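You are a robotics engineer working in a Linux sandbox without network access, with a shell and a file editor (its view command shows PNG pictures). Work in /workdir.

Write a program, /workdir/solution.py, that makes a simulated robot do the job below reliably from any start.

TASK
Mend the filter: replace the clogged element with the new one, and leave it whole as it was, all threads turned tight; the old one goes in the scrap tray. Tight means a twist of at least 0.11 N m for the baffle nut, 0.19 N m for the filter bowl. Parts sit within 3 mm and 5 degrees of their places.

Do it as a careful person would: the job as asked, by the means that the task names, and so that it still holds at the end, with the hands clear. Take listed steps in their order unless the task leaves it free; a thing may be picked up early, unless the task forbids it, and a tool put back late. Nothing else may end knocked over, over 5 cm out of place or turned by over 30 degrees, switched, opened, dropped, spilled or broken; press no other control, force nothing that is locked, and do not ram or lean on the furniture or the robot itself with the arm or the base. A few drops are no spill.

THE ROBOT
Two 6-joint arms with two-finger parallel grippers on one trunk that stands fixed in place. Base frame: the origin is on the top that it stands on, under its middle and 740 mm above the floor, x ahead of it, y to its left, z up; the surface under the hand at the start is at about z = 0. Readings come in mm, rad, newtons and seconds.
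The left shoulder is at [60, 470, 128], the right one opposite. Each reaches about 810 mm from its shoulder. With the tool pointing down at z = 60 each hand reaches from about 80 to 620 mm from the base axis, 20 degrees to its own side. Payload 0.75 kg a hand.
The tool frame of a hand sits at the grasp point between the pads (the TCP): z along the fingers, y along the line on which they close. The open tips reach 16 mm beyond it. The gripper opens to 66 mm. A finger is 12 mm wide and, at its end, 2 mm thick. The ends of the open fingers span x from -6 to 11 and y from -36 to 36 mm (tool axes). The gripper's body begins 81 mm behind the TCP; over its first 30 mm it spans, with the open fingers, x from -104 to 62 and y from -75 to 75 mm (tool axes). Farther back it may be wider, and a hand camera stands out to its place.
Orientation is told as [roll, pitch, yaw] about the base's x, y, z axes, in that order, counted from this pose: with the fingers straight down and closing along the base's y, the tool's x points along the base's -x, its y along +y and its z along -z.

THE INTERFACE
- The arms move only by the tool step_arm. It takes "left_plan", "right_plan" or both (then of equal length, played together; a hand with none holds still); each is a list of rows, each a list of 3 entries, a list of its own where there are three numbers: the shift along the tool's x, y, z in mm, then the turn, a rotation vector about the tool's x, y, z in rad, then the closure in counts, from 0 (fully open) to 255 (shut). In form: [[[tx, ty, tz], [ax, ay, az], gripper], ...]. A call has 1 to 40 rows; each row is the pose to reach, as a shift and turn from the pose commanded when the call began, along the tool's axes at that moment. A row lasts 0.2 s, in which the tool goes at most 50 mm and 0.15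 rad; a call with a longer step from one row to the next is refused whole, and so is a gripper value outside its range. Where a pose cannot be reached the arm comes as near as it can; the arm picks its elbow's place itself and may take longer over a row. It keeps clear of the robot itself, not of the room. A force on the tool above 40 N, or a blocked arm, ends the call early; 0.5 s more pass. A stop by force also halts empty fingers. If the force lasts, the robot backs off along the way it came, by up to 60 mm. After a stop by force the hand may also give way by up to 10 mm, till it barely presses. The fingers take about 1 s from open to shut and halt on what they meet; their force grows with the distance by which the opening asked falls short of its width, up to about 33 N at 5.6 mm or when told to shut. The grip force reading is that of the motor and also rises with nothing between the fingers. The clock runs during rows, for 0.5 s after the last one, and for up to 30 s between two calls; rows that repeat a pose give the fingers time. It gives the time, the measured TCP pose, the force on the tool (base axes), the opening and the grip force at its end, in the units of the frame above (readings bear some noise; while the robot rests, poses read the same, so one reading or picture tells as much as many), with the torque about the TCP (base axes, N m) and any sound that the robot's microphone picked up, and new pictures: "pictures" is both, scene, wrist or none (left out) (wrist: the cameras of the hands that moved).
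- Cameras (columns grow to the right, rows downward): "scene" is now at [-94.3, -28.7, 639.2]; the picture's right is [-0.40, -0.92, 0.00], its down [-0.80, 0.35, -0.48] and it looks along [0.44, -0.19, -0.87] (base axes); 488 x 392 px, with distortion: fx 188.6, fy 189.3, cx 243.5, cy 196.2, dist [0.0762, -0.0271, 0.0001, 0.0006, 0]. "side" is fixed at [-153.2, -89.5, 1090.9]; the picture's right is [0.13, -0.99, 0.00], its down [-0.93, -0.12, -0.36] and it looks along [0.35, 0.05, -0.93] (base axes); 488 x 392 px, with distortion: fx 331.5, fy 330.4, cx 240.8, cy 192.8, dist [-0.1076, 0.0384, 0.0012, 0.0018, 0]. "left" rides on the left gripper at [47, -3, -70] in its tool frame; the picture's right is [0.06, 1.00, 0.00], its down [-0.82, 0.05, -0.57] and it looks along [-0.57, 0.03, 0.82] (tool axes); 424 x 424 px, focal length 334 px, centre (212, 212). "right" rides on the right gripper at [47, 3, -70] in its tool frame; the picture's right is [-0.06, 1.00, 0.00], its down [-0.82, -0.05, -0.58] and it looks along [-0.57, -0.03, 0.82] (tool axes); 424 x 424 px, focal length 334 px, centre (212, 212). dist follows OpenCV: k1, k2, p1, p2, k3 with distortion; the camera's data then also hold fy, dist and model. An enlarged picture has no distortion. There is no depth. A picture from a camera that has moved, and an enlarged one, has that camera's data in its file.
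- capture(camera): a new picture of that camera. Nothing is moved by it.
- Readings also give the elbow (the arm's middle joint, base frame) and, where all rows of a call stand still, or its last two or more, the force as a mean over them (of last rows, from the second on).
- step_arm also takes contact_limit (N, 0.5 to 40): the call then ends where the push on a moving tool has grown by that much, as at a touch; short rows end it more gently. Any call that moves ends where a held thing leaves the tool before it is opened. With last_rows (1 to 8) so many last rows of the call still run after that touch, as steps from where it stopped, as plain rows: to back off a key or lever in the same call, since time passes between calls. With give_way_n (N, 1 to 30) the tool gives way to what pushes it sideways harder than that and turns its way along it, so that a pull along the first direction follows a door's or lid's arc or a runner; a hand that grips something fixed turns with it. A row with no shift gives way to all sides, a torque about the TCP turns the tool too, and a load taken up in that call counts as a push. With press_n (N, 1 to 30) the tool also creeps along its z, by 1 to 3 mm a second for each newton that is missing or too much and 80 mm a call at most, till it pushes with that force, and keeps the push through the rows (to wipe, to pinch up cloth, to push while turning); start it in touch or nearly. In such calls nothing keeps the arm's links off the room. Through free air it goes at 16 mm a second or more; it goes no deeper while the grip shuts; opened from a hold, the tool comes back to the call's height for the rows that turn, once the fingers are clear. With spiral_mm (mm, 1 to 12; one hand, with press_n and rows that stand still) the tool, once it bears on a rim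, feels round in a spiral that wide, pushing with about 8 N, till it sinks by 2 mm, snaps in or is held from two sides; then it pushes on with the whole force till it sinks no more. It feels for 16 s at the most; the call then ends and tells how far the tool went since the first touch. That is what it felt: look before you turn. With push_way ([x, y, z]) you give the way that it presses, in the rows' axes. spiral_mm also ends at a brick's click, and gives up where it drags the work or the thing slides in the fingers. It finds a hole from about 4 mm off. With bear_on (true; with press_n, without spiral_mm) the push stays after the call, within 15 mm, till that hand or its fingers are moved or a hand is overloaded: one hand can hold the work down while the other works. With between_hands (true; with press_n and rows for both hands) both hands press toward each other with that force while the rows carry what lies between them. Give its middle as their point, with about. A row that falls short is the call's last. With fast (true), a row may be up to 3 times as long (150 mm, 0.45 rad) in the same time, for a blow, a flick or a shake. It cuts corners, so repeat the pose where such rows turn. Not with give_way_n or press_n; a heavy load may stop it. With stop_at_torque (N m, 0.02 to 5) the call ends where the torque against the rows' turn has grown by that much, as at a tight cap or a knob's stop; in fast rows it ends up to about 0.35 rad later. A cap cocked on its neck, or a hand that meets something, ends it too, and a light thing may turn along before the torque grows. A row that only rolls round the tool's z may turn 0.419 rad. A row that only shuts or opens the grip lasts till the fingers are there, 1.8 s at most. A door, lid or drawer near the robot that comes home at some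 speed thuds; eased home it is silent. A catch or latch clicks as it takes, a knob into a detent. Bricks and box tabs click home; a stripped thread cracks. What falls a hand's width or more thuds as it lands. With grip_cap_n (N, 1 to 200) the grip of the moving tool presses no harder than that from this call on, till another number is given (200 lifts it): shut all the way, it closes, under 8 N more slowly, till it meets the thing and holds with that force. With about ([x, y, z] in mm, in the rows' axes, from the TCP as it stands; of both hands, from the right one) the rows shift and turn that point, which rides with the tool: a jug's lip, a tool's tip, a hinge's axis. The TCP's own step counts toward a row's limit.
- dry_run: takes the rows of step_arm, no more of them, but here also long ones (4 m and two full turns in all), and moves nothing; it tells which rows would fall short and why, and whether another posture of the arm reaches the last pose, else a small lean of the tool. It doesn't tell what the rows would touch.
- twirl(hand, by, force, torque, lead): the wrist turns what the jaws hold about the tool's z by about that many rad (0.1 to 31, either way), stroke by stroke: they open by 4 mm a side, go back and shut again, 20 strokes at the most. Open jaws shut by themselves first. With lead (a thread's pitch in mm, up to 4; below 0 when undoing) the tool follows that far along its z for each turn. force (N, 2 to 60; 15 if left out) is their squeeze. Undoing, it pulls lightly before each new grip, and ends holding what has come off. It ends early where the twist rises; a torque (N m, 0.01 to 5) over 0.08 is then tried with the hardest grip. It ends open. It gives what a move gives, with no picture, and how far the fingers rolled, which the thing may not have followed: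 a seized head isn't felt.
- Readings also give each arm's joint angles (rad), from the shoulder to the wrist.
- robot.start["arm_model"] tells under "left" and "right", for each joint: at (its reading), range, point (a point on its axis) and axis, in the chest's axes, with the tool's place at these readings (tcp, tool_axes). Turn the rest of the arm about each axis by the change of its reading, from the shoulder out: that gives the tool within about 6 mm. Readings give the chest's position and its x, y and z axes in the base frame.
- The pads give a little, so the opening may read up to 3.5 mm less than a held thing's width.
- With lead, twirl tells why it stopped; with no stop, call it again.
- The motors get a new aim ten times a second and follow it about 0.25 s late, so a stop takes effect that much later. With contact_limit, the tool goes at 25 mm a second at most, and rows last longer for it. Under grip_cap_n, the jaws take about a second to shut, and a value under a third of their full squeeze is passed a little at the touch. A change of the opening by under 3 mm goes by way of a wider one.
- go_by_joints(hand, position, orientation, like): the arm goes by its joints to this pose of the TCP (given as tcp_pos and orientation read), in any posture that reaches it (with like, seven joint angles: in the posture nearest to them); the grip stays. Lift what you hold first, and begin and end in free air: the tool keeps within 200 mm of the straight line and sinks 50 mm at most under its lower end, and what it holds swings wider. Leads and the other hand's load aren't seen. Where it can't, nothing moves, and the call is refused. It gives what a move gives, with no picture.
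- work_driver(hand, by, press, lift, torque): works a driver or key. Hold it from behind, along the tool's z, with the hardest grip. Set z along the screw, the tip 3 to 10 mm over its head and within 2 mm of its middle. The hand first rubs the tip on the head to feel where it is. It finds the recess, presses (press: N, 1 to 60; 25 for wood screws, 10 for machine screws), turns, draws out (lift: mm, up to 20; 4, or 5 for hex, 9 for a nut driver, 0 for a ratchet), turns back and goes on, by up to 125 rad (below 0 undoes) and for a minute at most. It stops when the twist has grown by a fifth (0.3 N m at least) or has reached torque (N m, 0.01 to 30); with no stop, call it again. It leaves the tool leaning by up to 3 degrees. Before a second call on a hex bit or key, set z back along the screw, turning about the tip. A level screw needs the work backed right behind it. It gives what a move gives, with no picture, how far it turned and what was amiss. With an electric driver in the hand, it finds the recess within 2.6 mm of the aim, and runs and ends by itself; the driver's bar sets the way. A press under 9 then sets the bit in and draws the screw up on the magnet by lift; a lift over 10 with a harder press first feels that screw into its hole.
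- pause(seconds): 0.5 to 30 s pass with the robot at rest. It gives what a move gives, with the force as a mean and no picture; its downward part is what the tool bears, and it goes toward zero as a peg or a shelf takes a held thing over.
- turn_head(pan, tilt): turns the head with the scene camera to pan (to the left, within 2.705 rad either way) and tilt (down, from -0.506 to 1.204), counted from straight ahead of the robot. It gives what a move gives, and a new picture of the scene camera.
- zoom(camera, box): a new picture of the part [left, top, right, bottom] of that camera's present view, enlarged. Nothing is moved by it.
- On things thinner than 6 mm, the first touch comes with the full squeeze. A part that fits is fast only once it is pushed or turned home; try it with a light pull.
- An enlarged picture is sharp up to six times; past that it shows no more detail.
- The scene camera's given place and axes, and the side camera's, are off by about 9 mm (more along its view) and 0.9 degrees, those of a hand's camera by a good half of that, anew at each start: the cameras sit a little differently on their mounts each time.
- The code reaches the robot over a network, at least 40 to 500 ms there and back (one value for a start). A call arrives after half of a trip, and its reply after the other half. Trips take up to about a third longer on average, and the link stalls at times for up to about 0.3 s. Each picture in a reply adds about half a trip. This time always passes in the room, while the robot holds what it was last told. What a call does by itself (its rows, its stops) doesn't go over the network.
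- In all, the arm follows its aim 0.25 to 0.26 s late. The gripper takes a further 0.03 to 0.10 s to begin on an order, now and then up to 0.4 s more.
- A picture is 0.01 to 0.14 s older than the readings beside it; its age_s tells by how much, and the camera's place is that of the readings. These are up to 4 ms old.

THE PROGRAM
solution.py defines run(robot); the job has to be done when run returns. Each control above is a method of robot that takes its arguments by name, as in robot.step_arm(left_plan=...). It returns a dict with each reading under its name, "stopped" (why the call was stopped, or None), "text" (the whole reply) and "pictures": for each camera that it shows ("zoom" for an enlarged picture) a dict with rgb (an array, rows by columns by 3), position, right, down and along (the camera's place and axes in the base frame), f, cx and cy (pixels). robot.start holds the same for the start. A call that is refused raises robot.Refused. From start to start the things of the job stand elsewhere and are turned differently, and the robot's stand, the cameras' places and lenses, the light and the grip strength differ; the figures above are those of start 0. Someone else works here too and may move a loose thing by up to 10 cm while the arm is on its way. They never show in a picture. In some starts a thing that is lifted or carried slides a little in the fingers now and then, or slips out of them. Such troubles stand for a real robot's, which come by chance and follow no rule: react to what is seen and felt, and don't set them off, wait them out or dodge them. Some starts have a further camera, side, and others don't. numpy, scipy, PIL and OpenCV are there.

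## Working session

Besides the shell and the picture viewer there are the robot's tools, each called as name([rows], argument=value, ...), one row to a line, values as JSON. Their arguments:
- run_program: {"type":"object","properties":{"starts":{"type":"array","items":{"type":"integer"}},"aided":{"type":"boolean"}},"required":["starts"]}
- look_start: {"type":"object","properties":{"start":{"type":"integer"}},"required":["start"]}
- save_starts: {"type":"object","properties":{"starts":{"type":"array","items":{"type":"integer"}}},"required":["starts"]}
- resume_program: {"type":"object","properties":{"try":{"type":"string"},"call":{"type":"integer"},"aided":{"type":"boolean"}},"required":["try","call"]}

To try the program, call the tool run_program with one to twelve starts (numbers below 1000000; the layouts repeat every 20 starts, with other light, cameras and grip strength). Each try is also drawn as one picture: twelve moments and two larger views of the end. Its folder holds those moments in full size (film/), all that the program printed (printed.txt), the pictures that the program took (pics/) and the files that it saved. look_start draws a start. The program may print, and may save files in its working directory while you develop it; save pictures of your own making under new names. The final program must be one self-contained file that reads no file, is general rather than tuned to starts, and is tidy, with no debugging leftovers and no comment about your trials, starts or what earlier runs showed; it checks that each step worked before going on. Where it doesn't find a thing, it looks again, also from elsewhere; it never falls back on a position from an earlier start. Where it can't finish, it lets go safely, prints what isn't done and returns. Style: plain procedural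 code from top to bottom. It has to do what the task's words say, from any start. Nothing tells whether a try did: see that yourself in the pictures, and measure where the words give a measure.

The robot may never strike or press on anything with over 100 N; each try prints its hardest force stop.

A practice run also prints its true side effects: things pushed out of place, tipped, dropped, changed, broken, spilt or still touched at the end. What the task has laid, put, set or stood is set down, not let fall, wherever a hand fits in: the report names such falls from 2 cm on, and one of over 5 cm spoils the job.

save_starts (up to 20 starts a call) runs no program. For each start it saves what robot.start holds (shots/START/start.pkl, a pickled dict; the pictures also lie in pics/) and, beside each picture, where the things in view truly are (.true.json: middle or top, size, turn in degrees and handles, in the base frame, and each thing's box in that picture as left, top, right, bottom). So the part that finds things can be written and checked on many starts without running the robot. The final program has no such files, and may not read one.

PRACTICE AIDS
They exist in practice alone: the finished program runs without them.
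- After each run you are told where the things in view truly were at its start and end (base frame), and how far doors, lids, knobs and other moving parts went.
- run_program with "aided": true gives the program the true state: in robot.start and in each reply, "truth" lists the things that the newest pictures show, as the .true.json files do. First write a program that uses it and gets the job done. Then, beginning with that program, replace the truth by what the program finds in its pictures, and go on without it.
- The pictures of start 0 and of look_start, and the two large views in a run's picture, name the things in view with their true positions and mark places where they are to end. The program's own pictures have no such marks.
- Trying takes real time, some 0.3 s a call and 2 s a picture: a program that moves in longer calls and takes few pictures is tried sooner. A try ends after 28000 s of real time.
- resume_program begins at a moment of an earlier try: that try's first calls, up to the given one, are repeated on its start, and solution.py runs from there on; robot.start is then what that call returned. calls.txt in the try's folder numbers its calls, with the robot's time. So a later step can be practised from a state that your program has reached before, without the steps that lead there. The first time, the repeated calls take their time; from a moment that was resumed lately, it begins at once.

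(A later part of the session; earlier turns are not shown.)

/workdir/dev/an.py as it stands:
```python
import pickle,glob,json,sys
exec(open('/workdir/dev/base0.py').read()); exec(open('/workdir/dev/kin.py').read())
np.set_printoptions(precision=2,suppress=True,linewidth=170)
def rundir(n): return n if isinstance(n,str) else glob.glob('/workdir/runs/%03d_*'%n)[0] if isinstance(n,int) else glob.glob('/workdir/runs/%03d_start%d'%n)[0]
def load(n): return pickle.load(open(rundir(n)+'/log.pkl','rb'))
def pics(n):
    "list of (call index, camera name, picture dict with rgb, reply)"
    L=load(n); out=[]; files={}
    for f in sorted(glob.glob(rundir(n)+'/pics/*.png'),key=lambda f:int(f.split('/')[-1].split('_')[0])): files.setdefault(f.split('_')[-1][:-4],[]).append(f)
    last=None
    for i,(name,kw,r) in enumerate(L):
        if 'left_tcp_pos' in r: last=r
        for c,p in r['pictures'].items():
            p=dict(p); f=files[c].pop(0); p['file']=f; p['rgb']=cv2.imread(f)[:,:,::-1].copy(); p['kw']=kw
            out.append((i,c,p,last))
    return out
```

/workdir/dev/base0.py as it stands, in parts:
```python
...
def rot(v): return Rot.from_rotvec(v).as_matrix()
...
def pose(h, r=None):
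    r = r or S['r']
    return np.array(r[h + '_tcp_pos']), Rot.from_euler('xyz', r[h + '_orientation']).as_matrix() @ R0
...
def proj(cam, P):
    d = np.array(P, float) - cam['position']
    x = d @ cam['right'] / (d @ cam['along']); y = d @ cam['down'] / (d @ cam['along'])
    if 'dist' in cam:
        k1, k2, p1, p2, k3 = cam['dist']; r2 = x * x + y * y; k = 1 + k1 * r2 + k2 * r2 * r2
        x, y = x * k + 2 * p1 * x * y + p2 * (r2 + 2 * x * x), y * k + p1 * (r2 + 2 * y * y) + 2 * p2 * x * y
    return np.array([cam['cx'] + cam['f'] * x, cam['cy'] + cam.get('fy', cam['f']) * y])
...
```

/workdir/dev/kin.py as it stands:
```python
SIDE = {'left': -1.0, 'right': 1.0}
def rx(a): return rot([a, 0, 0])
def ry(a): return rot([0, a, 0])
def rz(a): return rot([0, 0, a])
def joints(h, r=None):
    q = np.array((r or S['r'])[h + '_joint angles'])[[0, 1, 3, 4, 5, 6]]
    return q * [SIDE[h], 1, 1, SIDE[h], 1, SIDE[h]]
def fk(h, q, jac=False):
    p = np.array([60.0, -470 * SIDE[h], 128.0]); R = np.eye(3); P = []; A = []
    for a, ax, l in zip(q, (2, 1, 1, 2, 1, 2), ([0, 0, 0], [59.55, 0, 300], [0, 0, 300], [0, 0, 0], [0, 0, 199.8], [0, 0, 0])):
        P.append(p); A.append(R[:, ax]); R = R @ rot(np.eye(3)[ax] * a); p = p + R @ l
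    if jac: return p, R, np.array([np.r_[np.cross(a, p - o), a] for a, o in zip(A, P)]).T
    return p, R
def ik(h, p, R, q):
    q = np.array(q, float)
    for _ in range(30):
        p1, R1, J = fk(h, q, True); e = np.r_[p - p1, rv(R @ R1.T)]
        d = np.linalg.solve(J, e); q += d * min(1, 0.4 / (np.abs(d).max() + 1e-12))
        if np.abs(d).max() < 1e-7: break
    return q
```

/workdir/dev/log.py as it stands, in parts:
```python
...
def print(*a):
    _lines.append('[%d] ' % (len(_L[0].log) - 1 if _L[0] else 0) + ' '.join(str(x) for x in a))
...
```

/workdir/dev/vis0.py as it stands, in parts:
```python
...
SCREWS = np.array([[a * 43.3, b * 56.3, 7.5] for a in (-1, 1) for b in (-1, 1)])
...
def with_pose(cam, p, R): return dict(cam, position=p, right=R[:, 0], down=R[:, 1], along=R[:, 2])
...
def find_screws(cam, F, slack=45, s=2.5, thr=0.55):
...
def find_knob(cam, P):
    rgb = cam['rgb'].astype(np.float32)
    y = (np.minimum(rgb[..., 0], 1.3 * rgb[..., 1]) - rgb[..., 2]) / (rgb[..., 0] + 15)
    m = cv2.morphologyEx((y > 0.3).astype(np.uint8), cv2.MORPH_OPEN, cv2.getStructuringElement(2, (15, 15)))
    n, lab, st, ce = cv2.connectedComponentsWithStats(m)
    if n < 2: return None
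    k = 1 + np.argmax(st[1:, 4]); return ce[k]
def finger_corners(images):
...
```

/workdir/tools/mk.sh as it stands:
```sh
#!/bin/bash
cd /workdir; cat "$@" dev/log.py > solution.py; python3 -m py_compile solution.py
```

```bash
cd /workdir; cat > /tmp/d.py <<'E'
exec(open('/workdir/dev/an.py').read()); exec(open('/workdir/dev/vis0.py').read())
ims=[]
for st in (0,6,9,16):
    P=[x[2]['rgb'] for x in pics((6,st)) if x[1]=='left'][2:9]
    c=finger_corners(P); im=np.max(P,0)[100:260]; im=cv2.resize(im,None,fx=2,fy=2)
    for u,v in c: cv2.circle(im,(int(2*u+.5),int(2*(v-100)+.5)),2,(255,0,0),-1)
    ims.append(im); print(c.ravel())
cv2.imwrite('/tmp/m.png',np.vstack([np.hstack(ims[:2]),np.hstack(ims[2:])])[:,:,::-1])
E
python3 /tmp/d.py
```

```text
[ 83.55 139.68  88.95 169.4  307.8  154.74 301.02 183.12]
[ 84.26 144.62  89.98 175.98 324.94 158.39 316.81 188.74]
[108.29 149.62 112.68 179.03 340.55 162.3  332.05 191.15]
[100.74 138.31 105.21 171.69 349.62 154.49 339.78 185.99]
```

View /tmp/m.png

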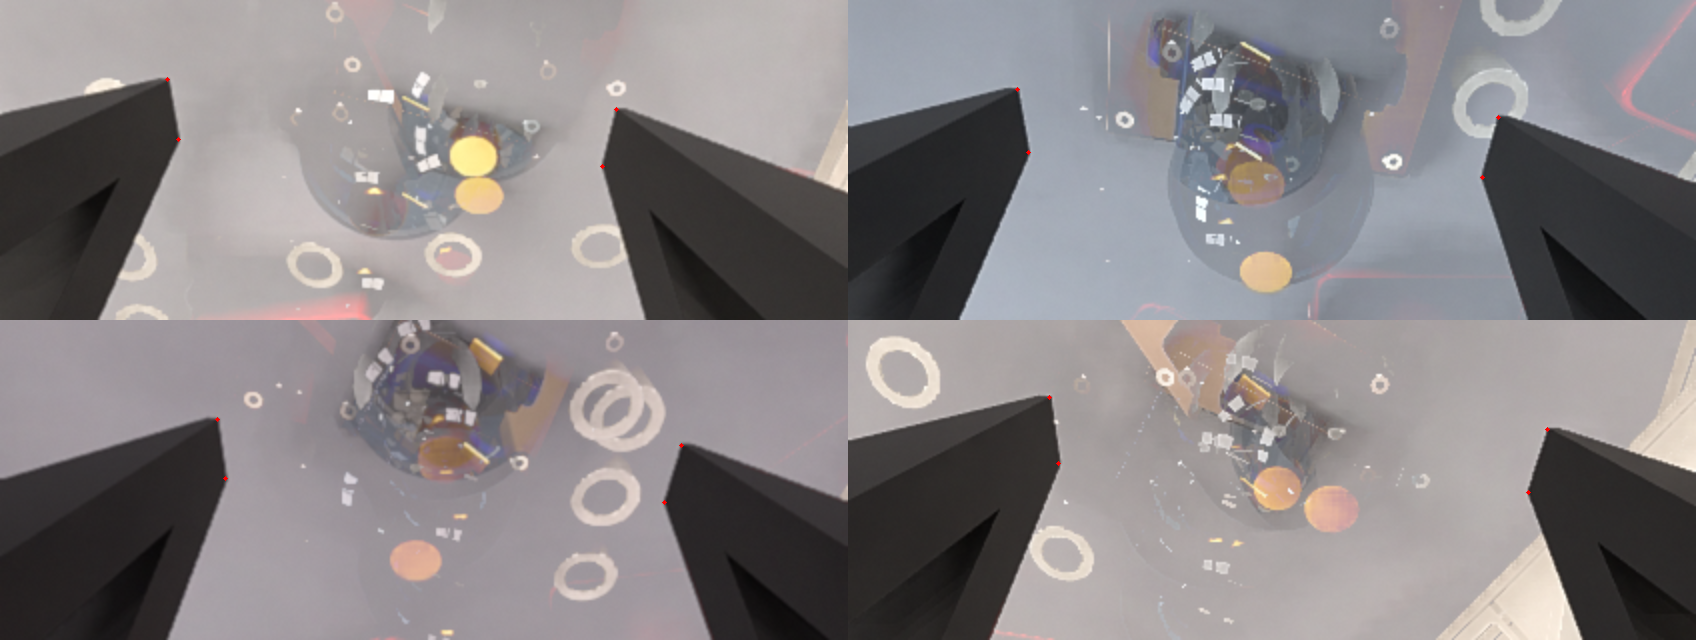

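```bash
cd /workdir; cat > /tmp/b.py <<'E'
exec(open('/workdir/dev/an.py').read()); exec(open('/workdir/dev/vis0.py').read())
D=pickle.load(open('/tmp/D.pkl','rb')); h='left'
mp=np.array([47.2,-2.8,-70.2]); mR=Rot.from_matrix(np.array([[0.0597, 0.9982, 0], [-0.8167, 0.0488, -0.5751], [-0.574, 0.0344, 0.8181]]).T).as_matrix()
C={};Q={}
for st,(F,V) in D.items():
    P=[x for x in pics((6,st)) if x[1]=='left'][2:9]
    C[st]=[(P[0][3]['left_opening'],finger_corners([x[2]['rgb'] for x in P]))]
    Q[st]=[ik(h,*pose(h,v[2]),joints(h,v[2])) for v in V]
for i,c,p,r in pics(4):
    if i in (4,5,6): C[0].append((r['left_opening'],finger_corners([p['rgb']])))
def pts(g,op): return np.array([[g[0],-op/2-g[1],g[2]],[g[3],-op/2-g[4],g[5]],[g[0],op/2+g[1],g[2]],[g[3],op/2+g[4],g[5]]])
def res(X,pr=False):
    out=[]
    for n,(st,(F,V)) in enumerate(D.items()):
        x=X[8+12*n:][:12]
        for (i,p,r,sc,kb,m),q in zip(V,Q[st]):
            P,R=fk(h,q+x[:6]); cam=with_pose(p,P+R@(mp+x[6:9]),R@rot(x[9:12])@mR)
            e=[proj(cam,F+SCREWS[k]+[0,0,X[6]])-v[0] for k,v in sc.items() if (st,i,k)!=(0,16,1)]
            if kb is not None and i>14: e.append((proj(cam,F+[0,0,141+X[7]])-kb)*0.5)
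            out+=[a/0.4 for a in e]
        for op,c in C[st]:
            out.append((proj(with_pose(p,mp+x[6:9],rot(x[9:12])@mR),pts(X,op)).T-c).ravel()/0.5)
            if pr: print(out[-1]*0.5)
        out.append(x/[.02,.02,.02,.05,.05,.05,3,3,3,.005,.005,.005])
    out.append([(X[2]-16)/0.3,(X[5]-16)/0.3,X[7]/1.0])
    return np.concatenate(out)
X=np.r_[5,0,16,-5,0,16,0,0,np.zeros(48)]
s=least_squares(res,X,x_scale='jac'); X=s.x; res(X,True); print(X[:8],np.sqrt(np.mean(s.fun**2)))
print(X[8:].reshape(4,12)*np.r_[[1000]*6,1,1,1,[1000]*3])
print('sd',np.sqrt(np.diag(np.linalg.inv(s.jac.T@s.jac)))[:8])
E
python3 /tmp/b.py
```

```text
[ 0.22  0.19 -0.5   0.44 -0.19  0.13 -0.66  0.2 ]
[ 0.26  0.04 -0.38  0.53 -0.07  0.2  -0.67  0.1 ]
[-0.05  0.15 -0.53  0.2  -0.    0.44 -0.31 -0.64]
[-0.16  0.24 -0.66  0.4   0.37  0.25  0.09 -1.75]
[ 0.21  0.11 -0.24  0.53 -0.25  0.11 -0.61 -0.07]
[ 0.64 -0.2   0.16  0.78  0.34  0.12 -0.23  0.33]
[-0.49 -0.55 -0.59 -0.49  0.4  -1.01 -0.17 -0.89]
[ 8.56  0.24 15.98 -1.28  0.23 15.89  2.85  1.4 ] 1.3497745938044428
[[ 36.93  -8.67   5.98 -52.65  54.6   75.58   2.81   4.53  -5.87   2.81   0.4  -11.13]
 [  4.23  -4.43   2.43   4.63   8.34 -24.46   0.99   1.64   1.23  -2.82  -2.4   -3.72]
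 [  5.59  -9.3   -0.88 -36.06 -18.06  -0.19   3.44  -3.31  -0.59   4.38  -8.25   0.73]
 [ -7.98  17.01 -25.16  65.23  50.18  15.82  -2.33  -3.59   3.61   0.28  -1.22  -7.48]]
sd [0.21 0.12 0.26 0.24 0.12 0.27 0.48 0.47]
```

```bash
cd /workdir; cat > /tmp/a.py <<'E'
exec(open('/workdir/dev/an.py').read())
h='left'
for n in (4,(6,6),(6,9),(6,16)):
  L=load(n); cmd=pose(h,L[0][2]); E=[];T=[];Dq=[]; q0=joints(h,L[0][2])
  for i,(n,kw,r) in enumerate(L):
    if n=='step_arm' and 'left_plan' in kw:
        row=kw['left_plan'][-1]; cmd=(cmd[0]+cmd[1]@row[0],cmd[1]@rot(row[1]))
        q=ik(h,*pose(h,r),joints(h,r)); J=fk(h,q,True)[2]
        E.append((q-ik(h,*cmd,q))*1000); T.append(J.T@np.r_[np.array(r['left_contact_force'])/1000,r['left_ft_torque']]); Dq.append(q-q0); q0=q
  E=np.array(E);T=np.array(T);Dq=np.array(Dq)
  for j in range(6):
    k,b=np.polyfit(E[:,j],T[:,j],1); up=E[Dq[:,j]>0.006,j]; dn=E[Dq[:,j]<-0.006,j]
    print(j,'K %.1f zero %.1f res %.3f | up %.1f +-%.1f dn %.1f +-%.1f'%(k*1000,-b/k,np.std(T[:,j]-k*E[:,j]-b),np.mean(up),np.std(up),np.mean(dn) if len(dn) else 0,np.std(dn) if len(dn) else 0))
  print()
E
python3 /tmp/a.py
```

```text
0 K -0.5 zero -28.6 res 0.229 | up 1.8 +-2.7 dn -8.8 +-6.7
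1 K -28.3 zero 14.0 res 0.486 | up 2.7 +-4.2 dn 22.2 +-14.0
2 K 124.7 zero 2.1 res 0.652 | up -4.3 +-5.0 dn 14.1 +-4.8
3 K 8.8 zero 9.8 res 0.105 | up 9.3 +-0.0 dn 0.0 +-0.0
4 K -96.3 zero 5.5 res 0.751 | up -1.3 +-4.1 dn 4.7 +-5.6
5 K 0.8 zero -4.7 res 0.022 | up -6.4 +-7.2 dn -0.8 +-4.3

0 K 20.7 zero -4.6 res 0.180 | up -6.9 +-2.2 dn -2.7 +-2.2
1 K 1.6 zero -113.3 res 0.361 | up -4.7 +-2.7 dn 13.2 +-8.7
2 K 138.7 zero 1.3 res 0.442 | up -5.7 +-2.6 dn 9.8 +-2.3
3 K -6.6 zero 9.1 res 0.092 | up 8.5 +-1.9 dn 13.3 +-2.8
4 K -70.4 zero 0.0 res 0.545 | up -4.3 +-2.4 dn 3.4 +-4.3
5 K -0.7 zero -11.3 res 0.021 | up -8.1 +-4.0 dn -0.9 +-3.0

0 K 18.6 zero -4.5 res 0.287 | up -5.8 +-0.9 dn -4.1 +-2.8
1 K -14.7 zero 28.7 res 0.454 | up -2.8 +-3.9 dn 25.6 +-8.9
2 K 125.9 zero 5.7 res 0.821 | up -1.1 +-2.8 dn 14.6 +-5.4
3 K -2.2 zero 8.4 res 0.113 | up 12.7 +-0.7 dn 16.2 +-2.3
4 K -131.1 zero 0.6 res 0.861 | up -4.2 +-3.6 dn 3.1 +-3.3
5 K 3.0 zero -0.9 res 0.018 | up -4.7 +-3.0 dn 1.6 +-3.9

0 K 18.4 zero -0.7 res 0.173 | up -4.0 +-1.8 dn -0.2 +-1.2
1 K 3.6 zero -28.7 res 0.339 | up -6.7 +-3.9 dn 18.1 +-5.7
2 K 137.5 zero 0.2 res 0.588 | up -5.1 +-4.7 dn 6.0 +-4.5
3 K 4.3 zero 11.3 res 0.086 | up 4.7 +-1.1 dn 5.5 +-2.1
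4 K -60.5 zero 0.6 res 0.719 | up -3.0 +-3.8 dn 2.1 +-3.5
5 K -0.9 zero -13.4 res 0.019 | up -7.5 +-2.4 dn 0.2 +-3.1
```

```bash
cd /workdir
cat > dev/lib1.py <<'E'
import cv2
import numpy as np
from scipy.optimize import least_squares
from scipy.spatial.transform import Rotation

SIDE = {'left': -1.0, 'right': 1.0}
UP = np.array([0.0, 0.0, 1.0])
POINT_DOWN = np.diag([-1.0, 1.0, -1.0])
LINKS = ((2, [0, 0, 0]), (1, [59.55, 0, 300]), (1, [0, 0, 300]), (2, [0, 0, 0]), (1, [0, 0, 199.8]), (2, [0, 0, 0]))
SCREWS = np.array([[a * 43.3, b * 56.3, 9.0] for a in (-1, 1) for b in (-1, 1)])
CAL_SPREAD = np.array([.02, .02, .02, .05, .05, .05, 3.5, 3.5, 3.5, .006, .006, .006, 10, 10, 1.5, .03])
S = {}
ARM = {}
def rot(v): return cv2.Rodrigues(np.asarray(v, float))[0]
def rv(R): return Rotation.from_matrix(R).as_rotvec()
def rz(a): return rot([0, 0, a])
def flat(a): return np.array([np.cos(a), np.sin(a), 0.0])
def shoulder(h): return np.array([60.0, -470 * SIDE[h], 128.0])
def heading(h, p):
    d = p - shoulder(h); return np.arctan2(d[1], d[0])
def down(yaw, lean=0.0): return rz(yaw) @ rot([0, -lean, 0]) @ POINT_DOWN
def fk(h, q, jac=False):
    p = shoulder(h); R = np.eye(3); P = []; A = []
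    for a, (ax, l) in zip(q, LINKS):
        P.append(p); A.append(R[:, ax]); R = R @ rot(np.eye(3)[ax] * a); p = p + R @ l
    if jac: return p, R, np.hstack([np.cross(A, p - np.array(P)), A]).T
    return p, R
def ik(h, p, R, q):
    q = np.array(q, float)
    for _ in range(40):
        p1, R1, J = fk(h, q, True)
        d = np.linalg.solve(J, np.r_[p - p1, rv(R @ R1.T)]); q += d * min(1, 0.3 / (np.abs(d).max() + 1e-12))
        if np.abs(d).max() < 1e-6: break
    return q
def read_pose(h, r):
    return np.array(r[h + '_tcp_pos']), Rotation.from_euler('xyz', r[h + '_orientation']).as_matrix() @ POINT_DOWN
def read_q(h, r):
    return ik(h, *read_pose(h, r), np.array(r[h + '_joint angles'])[[0, 1, 3, 4, 5, 6]] * [SIDE[h], 1, 1, SIDE[h], 1, SIDE[h]])
def note(r):
    S['r'] = r
    for h in SIDE: ARM[h]['q'] = read_q(h, r)
    extra = [l for l in r['text'].split('\n') if not l.startswith(('left_', 'right_', 't:', 'chest', 'head pan', 'left joints', 'right joints'))]
    if extra or r['stopped']: print('   >>', r['stopped'], extra)
    return r
def init(robot):
    S['robot'] = robot
    for h in SIDE:
        ARM[h] = dict(cal=np.zeros(16), grip=0, views=[], images=[], lead=np.array([[1, -20, -12, -12, -4, 0], [5, 3, 5, -6, 4, 7]]) / 1000)
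    note(robot.start if 'left_tcp_pos' in robot.start else robot.pause(seconds=0.5))
    for h in SIDE: ARM[h]['aim'] = ARM[h]['q'].copy()
def tool(h, q=None, cal=None):
    cal = ARM[h]['cal'] if cal is None else cal
    p, R = fk(h, (ARM[h]['q'] if q is None else q) + cal[:6])
    return p + cal[12:15], R
def solve(h, p, R, q=None):
    cal = ARM[h]['cal']
    return ik(h, p - cal[12:15], R, (ARM[h]['q'] if q is None else q) + cal[:6]) - cal[:6]
def play(h, aims, grip=None, **kw):
    a = ARM[h]
    if grip is not None: a['grip'] = int(grip)
    p0, Ra = fk(h, a['aim']); rows = []
    for q in aims:
        p, R = fk(h, q); rows.append([(Ra.T @ (p - p0)).tolist(), rv(Ra.T @ R).tolist(), a['grip']])
    r = note(S['robot'].step_arm(**{h + '_plan': rows}, **kw))
    a['aim'] = a['q'].copy() if r['stopped'] else np.array(aims[-1])
    return r
def jaws(h, mm, **kw): return play(h, [ARM[h]['aim']], np.clip(round(255 * (1 - mm / 65.7)), 0, 255), **kw)
def drive(h, path, hold=1, still=0.0015, **kw):
    a = ARM[h]; aims = []; prev = a['q']; way = np.zeros(6); lead = a['lead']
    for q in path:
        way = np.where(np.abs(q - prev) > still, np.sign(q - prev), way); prev = np.where(np.abs(q - prev) > still, q, prev)
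        aims.append(prev + lead.mean(0) + way * (lead[1] - lead[0]) / 2)
    slow = np.abs(path[-1] - a['q']).max() < 0.06 and kw.pop('learn', True)
    kw.pop('learn', None)
    r = play(h, aims + aims[-1:] * hold, **kw)
    if slow and not r['stopped']:
        for j in np.nonzero(way)[0]:
            k = int(way[j] > 0); lead[k, j] += 0.7 * (a['aim'][j] - a['q'][j] - lead[k, j])
    return r
def move(h, p, R, mm=30, **kw):
    p0, Ra = tool(h); w = rv(R @ Ra.T)
    n = int(max(1, np.ceil(np.linalg.norm(p - p0) / mm), np.ceil(np.linalg.norm(w) / 0.09))); path = [ARM[h]['q']]
    for k in range(1, n + 1): path.append(solve(h, p0 + (p - p0) * k / n, rot(w * k / n) @ Ra, path[-1]))
    return drive(h, path[1:], **kw)
def settle(h, p, R, tol=0.8, tries=6):
    for k in range(tries):
        e = tool(h)[0] - p
        if np.linalg.norm(e * [1, 1, 0.7]) < tol and np.linalg.norm(rv(R @ tool(h)[1].T)) < 0.015: break
        move(h, p, R)
    print('settle', k, tool(h)[0] - p, np.degrees(rv(tool(h)[1] @ R.T)), (ARM[h]['lead'] * 1000).round().astype(int).tolist())
def go(h, p, R, mm=30, tol=0.8):
    move(h, p, R, mm); settle(h, p, R, tol)

def axes(cam): return np.array([cam['right'], cam['down'], cam['along']]).T
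def with_pose(cam, p, R): return dict(cam, position=p, right=R[:, 0], down=R[:, 1], along=R[:, 2])
def proj(cam, P):
    d = (np.asarray(P, float) - cam['position']) @ axes(cam)
    x, y = d[..., 0] / d[..., 2], d[..., 1] / d[..., 2]
    if 'dist' in cam:
        k1, k2, p1, p2, k3 = cam['dist']; r2 = x * x + y * y; k = 1 + k1 * r2 + k2 * r2 * r2
        x, y = x * k + 2 * p1 * x * y + p2 * (r2 + 2 * x * x), y * k + p1 * (r2 + 2 * y * y) + 2 * p2 * x * y
    return np.array([cam['cx'] + cam['f'] * x, cam['cy'] + cam.get('fy', cam['f']) * y])
def mount(h, cal):
    s = SIDE[h]
    R = Rotation.from_matrix(np.array([[-s * 0.0597, 0.9982, 0], [-0.8167, -s * 0.0488, -0.5751], [-0.574, -s * 0.0344, 0.8181]]).T).as_matrix()
    return np.array([47.2, s * 2.8, -70.2]) + cal[6:9], rot(cal[9:12]) @ R
def hand_cam(h, cam, q=None, cal=None):
    cal = ARM[h]['cal'] if cal is None else cal
    p, R = tool(h, q, cal); mp, mR = mount(h, cal)
    return with_pose(cam, p + R @ mp, R @ mR)
def tips(op): return np.array([[x, s * (op / 2 + 0.25), 16] for s in (-1, 1) for x in (8.6, -1.3)])
def fit_arm(h, F):
    a = ARM[h]
    def res(x):
        out = [x / CAL_SPREAD]
        for cam, q, P, uv, sg in a['views']:
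            out.append(((proj(hand_cam(h, cam, q, x), F + P @ rz(x[15]).T).T - uv) / sg[:, None]).ravel())
        if 'tips' in a: out.append((proj(with_pose(cam, *mount(h, x)), tips(a['tips'][0])).T - a['tips'][1]).ravel() / 0.5)
        return np.concatenate(out)
    s = least_squares(res, a['cal'], x_scale=CAL_SPREAD); s = least_squares(res, s.x, x_scale=CAL_SPREAD, loss='soft_l1', f_scale=2)
    a['cal'] = s.x; return np.sqrt(np.mean(s.fun ** 2))
def add_view(h, F, pic, slack, knob=True):
    cam = hand_cam(h, pic); sc = find_screws(cam, F, slack)
    P = [SCREWS[k] for k in sc]; uv = [v[0] for v in sc.values()]; sg = [0.4] * len(P)
    if knob:
        kb = find_knob(cam, F)
        if kb is not None: P.append([0, 0, 141.0]); uv.append(kb); sg.append(1.0)
    ARM[h]['views'].append((pic, ARM[h]['q'], np.array(P), np.array(uv), np.array(sg)))
def check(h, F, pic, tag=''):
    cam = hand_cam(h, pic); sc = find_screws(cam, F, 8)
    print('check', tag, {k: (v[0] - proj(cam, F + rz(ARM[h]['cal'][15]) @ SCREWS[k])).round(1).tolist() for k, v in sc.items()})
def calibrate(h, F):
    hd = heading(h, F)
    for n, (d, a, z) in enumerate(((60, 0, 205), (30, -1.1, 190), (25, -2.1, 190), (25, 0, 185), (25, 1.1, 190), (25, 2.1, 190), (20, 0.3, 180))):
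        r = move(h, F - d * flat(hd + a) + z * UP, down(hd + a), hold=2, pictures='wrist')
        add_view(h, F, r['pictures'][h], 45 if n == 0 else 16, n > 0)
        if n >= 3: ARM[h]['tips'] = (r[h + '_opening'], finger_corners([v[0]['rgb'] for v in ARM[h]['views']]))
        e = fit_arm(h, F)
    print('cal', e, ARM[h]['cal'] * np.where(CAL_SPREAD < 1, 1000, 1))
    S['robot'].note('cal', h=h, cal=ARM[h]['cal'])
def truth(r): return {t['name']: t for t in r.get('truth', []) if 'centre' in t}
def show(h, tag='', name=None):
    r = S['r']; p, R = tool(h); t = truth(r).get(name)
    print(tag, 't', r['t'], 'p', p, 'lean', np.degrees(R[:2, 2]), 'roll %.2f' % ARM[h]['q'][5], 'F', r[h + '_contact_force'], 'T', r[h + '_ft_torque'], 'op', r[h + '_opening'], r[h + '_grasp_force'], (t['centre'], t['yaw'], t['tilt'], t['foot_top_z']) if t else '')
def zoom_at(name, cam, P, w=82, h=66):
    u, v = proj(cam, P); H, W = cam['rgb'].shape[:2]; u = np.clip(u, w / 2, W - w / 2); v = np.clip(v, h / 2, H - h / 2)
    return S['robot'].zoom(camera=name, box=[int(u - w / 2), int(v - h / 2), int(u + w / 2), int(v + h / 2)])
E
sed -n '/^def plan/,$p' dev/vis0.py > dev/vis1.py
cat > dev/e3.py <<'E'
def run(robot):
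    init(robot); T = truth(robot.start); F = np.array(T['filter bowl']['centre']); F[2] = 0
    for h in SIDE: move(h, tool(h)[0] * [1, 1, 0] + 330 * UP, tool(h)[1])
    for h in SIDE: move(h, np.array([230, -300 * SIDE[h], 330]), down(SIDE[h] * 0.8))
    sc = robot.turn_head(pan=0.0, tilt=1.1)['pictures']['scene']
    h = 'left'; hd = heading(h, F); R = down(hd); B = 'filter bowl'
    move(h, F - 140 * flat(hd) + 300 * UP, R)
    calibrate(h, F)
    go(h, F + 170 * UP, R)
    go(h, F + 140 * UP, R, 10)
    go(h, F + 102 * UP, R, 10)
    r = jaws(h, 66, pictures='wrist'); check(h, F, r['pictures'][h]); show(h, 'open', B)
    r = jaws(h, 0, pictures='wrist'); check(h, F, r['pictures'][h]); show(h, 'shut', B)
    a = ARM[h]
    for d in [0.02] * 5 + [0.05] * 4 + [0.2] * 2 + [0.5] * 4:
        n = int(np.ceil(d / 0.1))
        r = play(h, [a['aim'] + np.eye(6)[5] * -d * (k + 1) / n for k in range(n)] + [a['aim'] - np.eye(6)[5] * d] * 3, pictures='wrist')
        show(h, 'turn lag %.3f' % (a['aim'][5] - a['q'][5]), B)
    check(h, F, r['pictures'][h])
    jaws(h, 66); go(h, F + 103 * UP, R)
    for k in range(6):
        r = note(robot.twirl(hand=h, by=-4, lead=-2, force=20)); a['aim'] = a['q'].copy(); show(h, 'twirl', B)
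        r = robot.capture(camera=h); check(h, F, r['pictures'][h]); print(truth(r).get(B))
        if S['r'][h + '_grasp_force'] > 5: break
E
tools/mk.sh dev/lib1.py dev/vis1.py dev/e3.py
```

```text
(no output)
```

run_program(starts=[0], aided=true)

```text
start 0: the program ran to its end; ended at 317 s after 64 calls; force stops 0; side effects: none; picture: runs/007_start0/film.png
truly, at the start (base frame, mm): new element middle [55.0, -61.0, 18.0], turned -86.0 degrees; baffle nut middle [164.0, 0.0, 102.0], turned -90.0 degrees; filter bowl middle [164.0, 0.0, 97.0], turned -90.0 degrees; clogged element middle [164.0, 0.0, 76.0], turned -90.0 degrees; scrap tray top [156.0, -215.0, 4.0], turned -65.0 degrees; leaflet holder middle [479.0, 540.0, 107.0], turned -90.0 degrees; scrap tray middle [156.0, -215.0, 15.0], turned -65.0 degrees
truly, at the end (base frame, mm): new element middle [55.0, -61.0, 18.0], turned -86.0 degrees; baffle nut middle [164.0, 0.0, 102.0], turned -90.0 degrees; filter bowl middle [164.0, 0.0, 103.0], turned -48.0 degrees; clogged element middle [164.0, 0.0, 76.0], turned -90.0 degrees; scrap tray top [156.0, -215.0, 4.0], turned -65.0 degrees; scrap tray middle [156.0, -215.0, 15.0], turned -65.0 degrees; leaflet middle [434.0, 33.0, 133.0], turned -81.0 degrees
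 bowl', 'centre': [164.0, 0.0, 103.0], 'size': [56.0, 56.0, 97.0], 'yaw': -48.0, 'tilt': 0, 'foot_top_z': [54.0, 151.0]}
```

```bash
cd /workdir; d=$(ls -d runs/* | tail -1); cat $d/out.txt
```

```text
[13] cal 0.7472410602658838 [ 18.13  -1.76  -0.07 -55.61  51.54  56.17   2.74   4.94  -5.83   6.14   0.66  -8.7    8.83   4.53   0.07   1.14]
[17] settle 3 [-0.31  0.07 -0.88] [-0.    0.16  0.02] [[1, -28, -15, -15, -4, 0], [5, 4, 5, -6, 1, 7]]
[20] settle 2 [-0.07  0.3   0.15] [-0.1  -0.13  0.17] [[1, -28, -21, -15, -4, 3], [5, 4, 5, -6, 5, 7]]
[27] settle 5 [0.47 0.38 0.69] [-0.16  0.03  0.28] [[0, -33, -9, -15, -2, 1], [5, -1, 3, -6, 3, 5]]
[28] check  {0: [19.2, -7.3]}
[28] open t 56.0 p [164.47   0.48 102.79] lean [-0.03 -0.16] roll -0.08 F [0.8, -6.8, 0.5] T [0.06, 0.08, 0.0] op 66.0 0.0 ([164.0, 0.0, 97.0], -90.0, 0, [48.0, 145.0])
[29] check  {}
[29] shut t 57.6 p [163.98   0.59 102.19] lean [-0.03 -0.16] roll -0.08 F [0.9, -5.3, -0.5] T [0.09, 0.2, 0.02] op 48.7 32.8 ([164.0, 0.0, 97.0], -90.0, 0, [48.0, 145.0])
[30] turn lag -0.017 t 59.1 p [163.99   0.59 102.17] lean [ 0.01 -0.27] roll -0.08 F [2.0, -8.9, 0.1] T [0.18, 0.29, -0.15] op 48.7 33.2 ([164.0, 0.0, 97.0], -90.0, 0, [48.0, 145.0])
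[31] turn lag -0.032 t 60.6 p [164.     0.61 102.15] lean [ 0.13 -0.22] roll -0.09 F [2.3, -8.8, -0.2] T [0.06, 0.29, -0.29] op 48.7 33.6 ([164.0, 0.0, 97.0], -90.0, 0, [48.0, 145.0])
[32] turn lag -0.042 t 62.0 p [164.     0.71 102.24] lean [ 0.17 -0.24] roll -0.10 F [2.1, -7.3, -1.8] T [-0.05, -0.1, -0.38] op 48.7 33.1 ([164.0, 0.0, 97.0], -90.0, 0, [48.0, 145.0])
[33] turn lag -0.041 t 63.5 p [164.     0.71 102.24] lean [ 0.13 -0.24] roll -0.12 F [1.3, -6.1, -1.5] T [-0.07, -0.11, -0.36] op 48.3 33.0 ([164.0, 0.0, 97.0], -88.0, 0, [48.0, 145.0])
[34] turn lag -0.043 t 65.0 p [163.9    0.7  102.25] lean [ 0.08 -0.27] roll -0.13 F [1.3, -9.8, 0.7] T [0.13, -0.08, -0.37] op 48.3 32.5 ([164.0, 0.0, 97.0], -87.0, 0, [48.0, 145.0])
[35] turn lag -0.041 t 66.5 p [163.9    0.7  102.25] lean [ 0.08 -0.24] roll -0.19 F [1.2, -5.6, -2.4] T [-0.16, -0.06, -0.35] op 48.3 32.5 ([164.0, 0.0, 97.0], -84.0, 0, [48.0, 145.0])
[36] turn lag -0.037 t 67.9 p [163.9    0.7  102.35] lean [ 0.07 -0.29] roll -0.24 F [1.0, -6.7, -1.8] T [0.0, -0.03, -0.3] op 48.3 32.5 ([164.0, 0.0, 97.0], -81.0, 0, [48.0, 145.0])
[37] turn lag -0.031 t 69.4 p [163.9    0.7  102.34] lean [ 0.11 -0.27] roll -0.30 F [2.0, -8.4, -1.4] T [0.0, 0.09, -0.3] op 48.3 32.4 ([164.0, 0.0, 97.0], -78.0, 0, [48.0, 145.0])
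[38] turn lag -0.029 t 70.9 p [163.9    0.7  102.34] lean [ 0.09 -0.29] roll -0.35 F [2.5, -8.3, -0.5] T [0.01, 0.08, -0.25] op 48.3 32.6 ([164.0, 0.0, 97.0], -75.0, 0, [48.0, 145.0])
[39] turn lag -0.003 t 72.7 p [163.81   0.71 102.42] lean [ 0.17 -0.32] roll -0.57 F [1.5, -7.3, -0.7] T [-0.02, 0.01, -0.07] op 48.3 32.4 ([164.0, 0.0, 97.0], -62.0, 0, [48.0, 145.0])
[40] turn lag -0.006 t 74.4 p [163.81   0.6  102.44] lean [ 0.11 -0.32] roll -0.77 F [1.3, -6.5, -2.7] T [-0.09, 0.04, -0.03] op 48.3 32.6 ([164.0, 0.0, 97.0], -51.0, 0, [48.0, 145.0])
[41] turn lag -0.009 t 76.7 p [163.72   0.51 102.62] lean [ 0.17 -0.36] roll -1.27 F [1.7, -12.0, 0.4] T [0.53, -0.04, -0.04] op 48.3 32.9 ([164.0, 0.0, 97.0], -23.0, 0, [49.0, 146.0])
[42] turn lag -0.000 t 78.9 p [163.82   0.52 102.99] lean [ 0.25 -0.43] roll -1.78 F [3.3, -11.5, -0.1] T [0.6, 0.15, -0.03] op 48.3 32.5 ([164.0, 0.0, 97.0], 6.0, 0, [49.0, 146.0])
[43] turn lag -0.004 t 81.2 p [163.92   0.41 103.11] lean [ 0.17 -0.46] roll -2.27 F [1.6, -7.9, -0.1] T [0.26, 0.22, 0.0] op 48.3 32.6 ([164.0, 0.0, 97.0], 35.0, 0, [49.0, 146.0])
[44] turn lag -0.004 t 83.5 p [164.02   0.41 103.29] lean [ 0.18 -0.53] roll -2.77 F [1.8, -9.4, -0.1] T [0.03, -0.09, -0.03] op 48.3 32.5 ([164.0, 0.0, 98.0], 64.0, 0, [49.0, 146.0])
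[44] check  {}
[52] settle 5 [ 0.89  2.59 -0.61] [ 0.68 -0.02  0.08] [[0, -33, -5, -16, -3, 1], [5, -3, 3, -6, -4, 5]]
[53]    >> None ['fingers rolled: -3.997', 'strokes: 3']
[53] twirl t 128.8 p [165.01  -0.98 100.59] lean [0.22 0.19] roll -0.90 F [1.2, 1.7, -0.2] T [-0.1, -0.07, 0.02] op 65.8 0.0 ([164.0, 0.0, 99.0], -73.0, 0, [50.0, 147.0])
[54] check  {0: [0.8, 0.0], 3: [1.2, -0.7]}
[54] {'name': 'filter bowl', 'centre': [164.0, 0.0, 99.0], 'size': [56.0, 56.0, 97.0], 'yaw': -73.0, 'tilt': 0, 'foot_top_z': [50.0, 147.0]}
[55]    >> None ['fingers rolled: -3.997', 'strokes: 3']
[55] twirl t 156.7 p [168.78   3.07 106.61] lean [0.04 0.83] roll -1.83 F [-0.9, 5.1, -0.6] T [-0.11, -0.08, -0.01] op 65.8 0.2 ([164.0, 0.0, 100.0], 157.0, 0, [52.0, 149.0])
[56] check  {1: [0.7, 0.5], 2: [0.1, 1.0]}
[56] {'name': 'filter bowl', 'centre': [164.0, 0.0, 100.0], 'size': [56.0, 56.0, 97.0], 'yaw': 157.0, 'tilt': 0, 'foot_top_z': [52.0, 149.0]}
[57]    >> None ['fingers rolled: -3.246', 'strokes: 4']
[57] twirl t 227.6 p [165.78   2.09 113.71] lean [-0.84  1.68] roll -2.59 F [-0.4, 2.8, -0.7] T [-0.09, -0.06, 0.01] op 65.9 0.1 ([164.0, 0.0, 101.0], -22.0, 0, [53.0, 150.0])
[58] check  {1: [-0.6, 0.3], 2: [21.9, 29.7]}
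[58] {'name': 'filter bowl', 'centre': [164.0, 0.0, 101.0], 'size': [56.0, 56.0, 97.0], 'yaw': -22.0, 'tilt': 0, 'foot_top_z': [53.0, 150.0]}
[59]    >> None ['fingers rolled: -3.997', 'strokes: 3']
[59] twirl t 264.5 p [164.18   0.18 115.48] lean [-1.1   2.45] roll -0.28 F [0.1, 4.4, -1.8] T [-0.03, -0.06, -0.03] op 65.9 0.1 ([164.0, 0.0, 102.0], -153.0, 0, [54.0, 151.0])
[60] check  {0: [-0.1, -0.4], 3: [0.7, -0.8]}
[60] {'name': 'filter bowl', 'centre': [164.0, 0.0, 102.0], 'size': [56.0, 56.0, 97.0], 'yaw': -153.0, 'tilt': 0, 'foot_top_z': [54.0, 151.0]}
[61]    >> None ['fingers rolled: -3.997', 'strokes: 3']
[61] twirl t 289.4 p [165.63  -2.39 117.8 ] lean [-0.81  1.6 ] roll -1.61 F [0.5, -2.7, 1.2] T [0.14, 0.0, -0.03] op 64.4 0.1 ([164.0, 0.0, 103.0], 78.0, 0, [54.0, 151.0])
[62] check  {1: [0.6, 0.3], 2: [0.7, 0.7]}
[62] {'name': 'filter bowl', 'centre': [164.0, 0.0, 103.0], 'size': [56.0, 56.0, 97.0], 'yaw': 78.0, 'tilt': 0, 'foot_top_z': [54.0, 151.0]}
[63]    >> None ['fingers rolled: -3.997', 'strokes: 2']
[63] twirl t 316.7 p [167.01   1.77 119.77] lean [-0.93  1.94] roll -2.41 F [0.1, 0.2, -0.5] T [-0.09, -0.06, 0.0] op 66.2 0.1 ([164.0, 0.0, 103.0], -48.0, 0, [54.0, 151.0])
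[64] check  {1: [0.2, 0.1], 2: [-0.6, 0.2]}
[64] {'name': 'filter bowl', 'centre': [164.0, 0.0, 103.0], 'size': [56.0, 56.0, 97.0], 'yaw': -48.0, 'tilt': 0, 'foot_top_z': [54.0, 151.0]}
```

```bash
cd /workdir
cat > dev/e4.py <<'E'
def roll_path(h, P, z0, y0, y1, pitch, rad=0.3):
    n = int(np.ceil(abs(y1 - y0) / rad)); path = [ARM[h]['q']]
    for y in np.linspace(y0, y1, n + 1)[1:]:
        path.append(solve(h, P + (z0 + (y - y0) * pitch / 2 / np.pi) * UP, down(y), path[-1]))
    return path[1:]
def unscrew(h, F, z, pitch, width, name):
    hd = heading(h, F); y0, y1 = hd - 2.6, hd + 0.2
    for k in range(16):
        drive(h, roll_path(h, F, z, y1 if k else hd, y0, 0)); settle(h, F + z * UP, down(y0), 1.2, 3)
        jaws(h, 0)
        drive(h, roll_path(h, F, z, y0, y1, pitch), pictures='wrist'); z += (y1 - y0) * pitch / 2 / np.pi
        show(h, 'stroke', name); z1 = tool(h)[0][2]; aim = ARM[h]['aim']
        move(h, F + (z1 + 6) * UP, down(y1), learn=False, pictures='wrist'); show(h, '  pull', name)
        if tool(h)[0][2] > z1 + 4: return z
        play(h, [aim]); jaws(h, width + 14)
def pic(h, F=None):
    r = S['robot'].capture(camera=h); S['r']['truth'] = r['truth']
    if F is not None: check(h, F, r['pictures'][h])
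    return r
def put(h, P, z, R, name, w):
    go(h, P + (z + 12) * UP, R, 15)
    for d in (6, 3, 1, -1, -3, -5):
        move(h, P + (z + d) * UP, R, learn=False, pictures='wrist'); show(h, 'put %d' % d, name)
    move(h, P + z * UP, R, learn=False)
    jaws(h, w, pictures='wrist'); show(h, 'open', name)
    move(h, P + (z + 70) * UP, R, 10, pictures='wrist'); show(h, 'up', name)
    move(h, P + 190 * UP, R, pictures='wrist')
def run(robot):
    init(robot); T = truth(robot.start); F = np.array(T['filter bowl']['centre']); F[2] = 0
    for h in SIDE: move(h, tool(h)[0] * [1, 1, 0] + 330 * UP, tool(h)[1])
    for h in SIDE: move(h, np.array([230, -300 * SIDE[h], 330]), down(SIDE[h] * 0.8))
    sc = robot.turn_head(pan=0.0, tilt=1.1)['pictures']['scene']
    h = 'left'; hd = heading(h, F); R = down(hd); B = 'filter bowl'; N = 'baffle nut'; E = 'clogged element'
    move(h, F - 140 * flat(hd) + 300 * UP, R)
    calibrate(h, F)
    go(h, F + 170 * UP, R); go(h, F + 140 * UP, R, 10); go(h, F + 102 * UP, R, 10)
    z = unscrew(h, F, 102, 2, 50, B); R = down(hd + 0.2)
    move(h, F + 140 * UP, R, 8, pictures='wrist'); show(h, 'lift', B)
    move(h, F + 185 * UP, R, 8, pictures='wrist'); show(h, 'lift', B)
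    P = np.array([220., 200, 0]); R = down(heading(h, P))
    move(h, P + 185 * UP, R, pictures='wrist'); show(h, 'carry', B)
    put(h, P, 54, R, B, 66)
    R = down(hd); zoom_at('scene', sc, F + 60 * UP)
    move(h, F - 70 * flat(hd) + 150 * UP, R, pictures='wrist')
    go(h, F + 140 * UP, R); pic(h, F); jaws(h, 42); go(h, F + 116 * UP, R, 10); pic(h, F)
    z = unscrew(h, F, 116, 1, 26, N); R = down(hd + 0.2)
    move(h, F + 160 * UP, R, 8, pictures='wrist'); show(h, 'lift', N)
    P = np.array([130., 180, 0]); R = down(heading(h, P))
    move(h, P + 160 * UP, R, pictures='wrist'); show(h, 'carry', N)
    put(h, P, 22, R, N, 45)
    R = down(hd); zoom_at('scene', sc, F + 60 * UP)
    move(h, F - 70 * flat(hd) + 150 * UP, R, pictures='wrist')
    go(h, F + 140 * UP, R); pic(h, F); go(h, F + 88 * UP, R, 10); pic(h, F)
    jaws(h, 0, pictures='wrist'); show(h, 'shut', E)
    move(h, F + 160 * UP, R, 8, pictures='wrist'); show(h, 'lift', E)
    P = np.array([260., 110, 0]); R = down(heading(h, P))
    move(h, P + 160 * UP, R, pictures='wrist'); show(h, 'carry', E)
    put(h, P, 30, R, E, 50)
    R = down(hd); zoom_at('scene', sc, F + 60 * UP); zoom_at('scene', sc, [200, 150, 0], 122, 98)
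    move(h, F - 70 * flat(hd) + 150 * UP, R, pictures='wrist')
    move(h, F - 70 * flat(hd) + 100 * UP, R, pictures='wrist')
E
sed -i "s/    print('settle'.*/    S.setdefault('settled', []).append(np.r_[k, tool(h)[0] - p])/" dev/lib1.py
tools/mk.sh dev/lib1.py dev/vis1.py dev/e4.py
```

```text
(no output)
```

run_program(starts=[0], aided=true)

```text
start 0: the program ran to its end; ended at 59 s after 32 calls; force stops 0; side effects: none; picture: runs/008_start0/film.png
truly, at the start (base frame, mm): new element middle [55.0, -61.0, 18.0], turned -86.0 degrees; baffle nut middle [164.0, 0.0, 102.0], turned -90.0 degrees; filter bowl middle [164.0, 0.0, 97.0], turned -90.0 degrees; clogged element middle [164.0, 0.0, 76.0], turned -90.0 degrees; scrap tray top [156.0, -215.0, 4.0], turned -65.0 degrees; leaflet holder middle [479.0, 540.0, 107.0], turned -90.0 degrees; scrap tray middle [156.0, -215.0, 15.0], turned -65.0 degrees
truly, at the end (base frame, mm): new element middle [55.0, -61.0, 18.0], turned -86.0 degrees; baffle nut middle [164.0, 0.0, 102.0], turned -90.0 degrees; filter bowl middle [164.0, 0.0, 97.0], turned -90.0 degrees; clogged element middle [164.0, 0.0, 76.0], turned -90.0 degrees; scrap tray top [156.0, -215.0, 4.0], turned -65.0 degrees; scrap tray middle [156.0, -215.0, 15.0], turned -65.0 degrees; leaflet middle [434.0, 33.0, 133.0], turned -81.0 degrees
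k.py", line 53, in _answer
Refused: row 1 steps farther than a row can; nothing moved
```

```bash
cd /workdir; d=$(ls -d runs/* | tail -1); sed 's/ roll [-0-9.]*//; s/ t [0-9.]*//; s/\.0\b//g; s/  */ /g' $d/out.txt
```

```text
[13] cal 0.729162931486893 [ 16.35 -5.59 6.35 -54.45 48.88 50.25 2.74 5.05 -5.77 7.28 0.32 -8.31 9.43 3.7 0.23 5.42]
[32] Traceback (most recent call last):
 File "solution.py", line 290, in run
 _run(L)
 ~~~~^^^
 File "solution.py", line 233, in run
 z = unscrew(h, F, 102, 2, 50, B); R = down(hd + 0.2)
 File "solution.py", line 205, in unscrew
 drive(h, roll_path(h, F, z, y1 if k else hd, y0, 0)); settle(h, F + z * UP, down(y0), 1.2, 3)
 ~~~~~^^^^^^^^^^^^^^^^^^^^^^^^^^^^^^^^^^^^^^^^^^^^^^^
 File "solution.py", line 75, in drive
 r = play(h, aims + aims[-1:] * hold, **kw)
 File "solution.py", line 64, in play
 r = note(S['robot'].step_arm(**{h + '_plan': rows}, **kw))
 ~~~~~~~~~~~~~~~~~~~^^^^^^^^^^^^^^^^^^^^^^^^^^^^^
 File "solution.py", line 274, in f
 rep = getattr(s.r, name)(**kw)
 ~~~~~~~~~~~~^^
Refused: row 1 steps farther than a row can; nothing moved
```

```bash
cd /workdir; sed -i 's/rad=0.3)/rad=0.125)/' dev/e4.py; tools/mk.sh dev/lib1.py dev/vis1.py dev/e4.py
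```

```text
(no output)
```

run_program(starts=[0], aided=true)

```text
start 0: the program ran to its end; ended at 502 s after 260 calls; force stops 0; side effects: none; picture: runs/009_start0/film.png
truly, at the start (base frame, mm): new element middle [55.0, -61.0, 18.0], turned -86.0 degrees; baffle nut middle [164.0, 0.0, 102.0], turned -90.0 degrees; filter bowl middle [164.0, 0.0, 97.0], turned -90.0 degrees; clogged element middle [164.0, 0.0, 76.0], turned -90.0 degrees; scrap tray top [156.0, -215.0, 4.0], turned -65.0 degrees; leaflet holder middle [479.0, 540.0, 107.0], turned -90.0 degrees; scrap tray middle [156.0, -215.0, 15.0], turned -65.0 degrees
truly, at the end (base frame, mm): new element middle [55.0, -61.0, 18.0], turned -86.0 degrees; baffle nut middle [130.0, 180.0, 9.0], turned -31.0 degrees; filter bowl middle [221.0, 199.0, 49.0], turned -46.0 degrees; clogged element middle [260.0, 108.0, 18.0], turned -74.0 degrees; scrap tray top [156.0, -215.0, 4.0], turned -65.0 degrees; leaflet middle [434.0, 33.0, 133.0], turned -81.0 degrees; scrap tray middle [156.0, -215.0, 15.0], turned -65.0 degrees
45 -1.03] roll -0.08 F [0.8, -1.4, -3.2] T [-0.11, 0.0, -0.02] op 50.3 0.1 ([260.0, 108.0, 18.0], -74.0, 0, [0.0, 36.0])
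```

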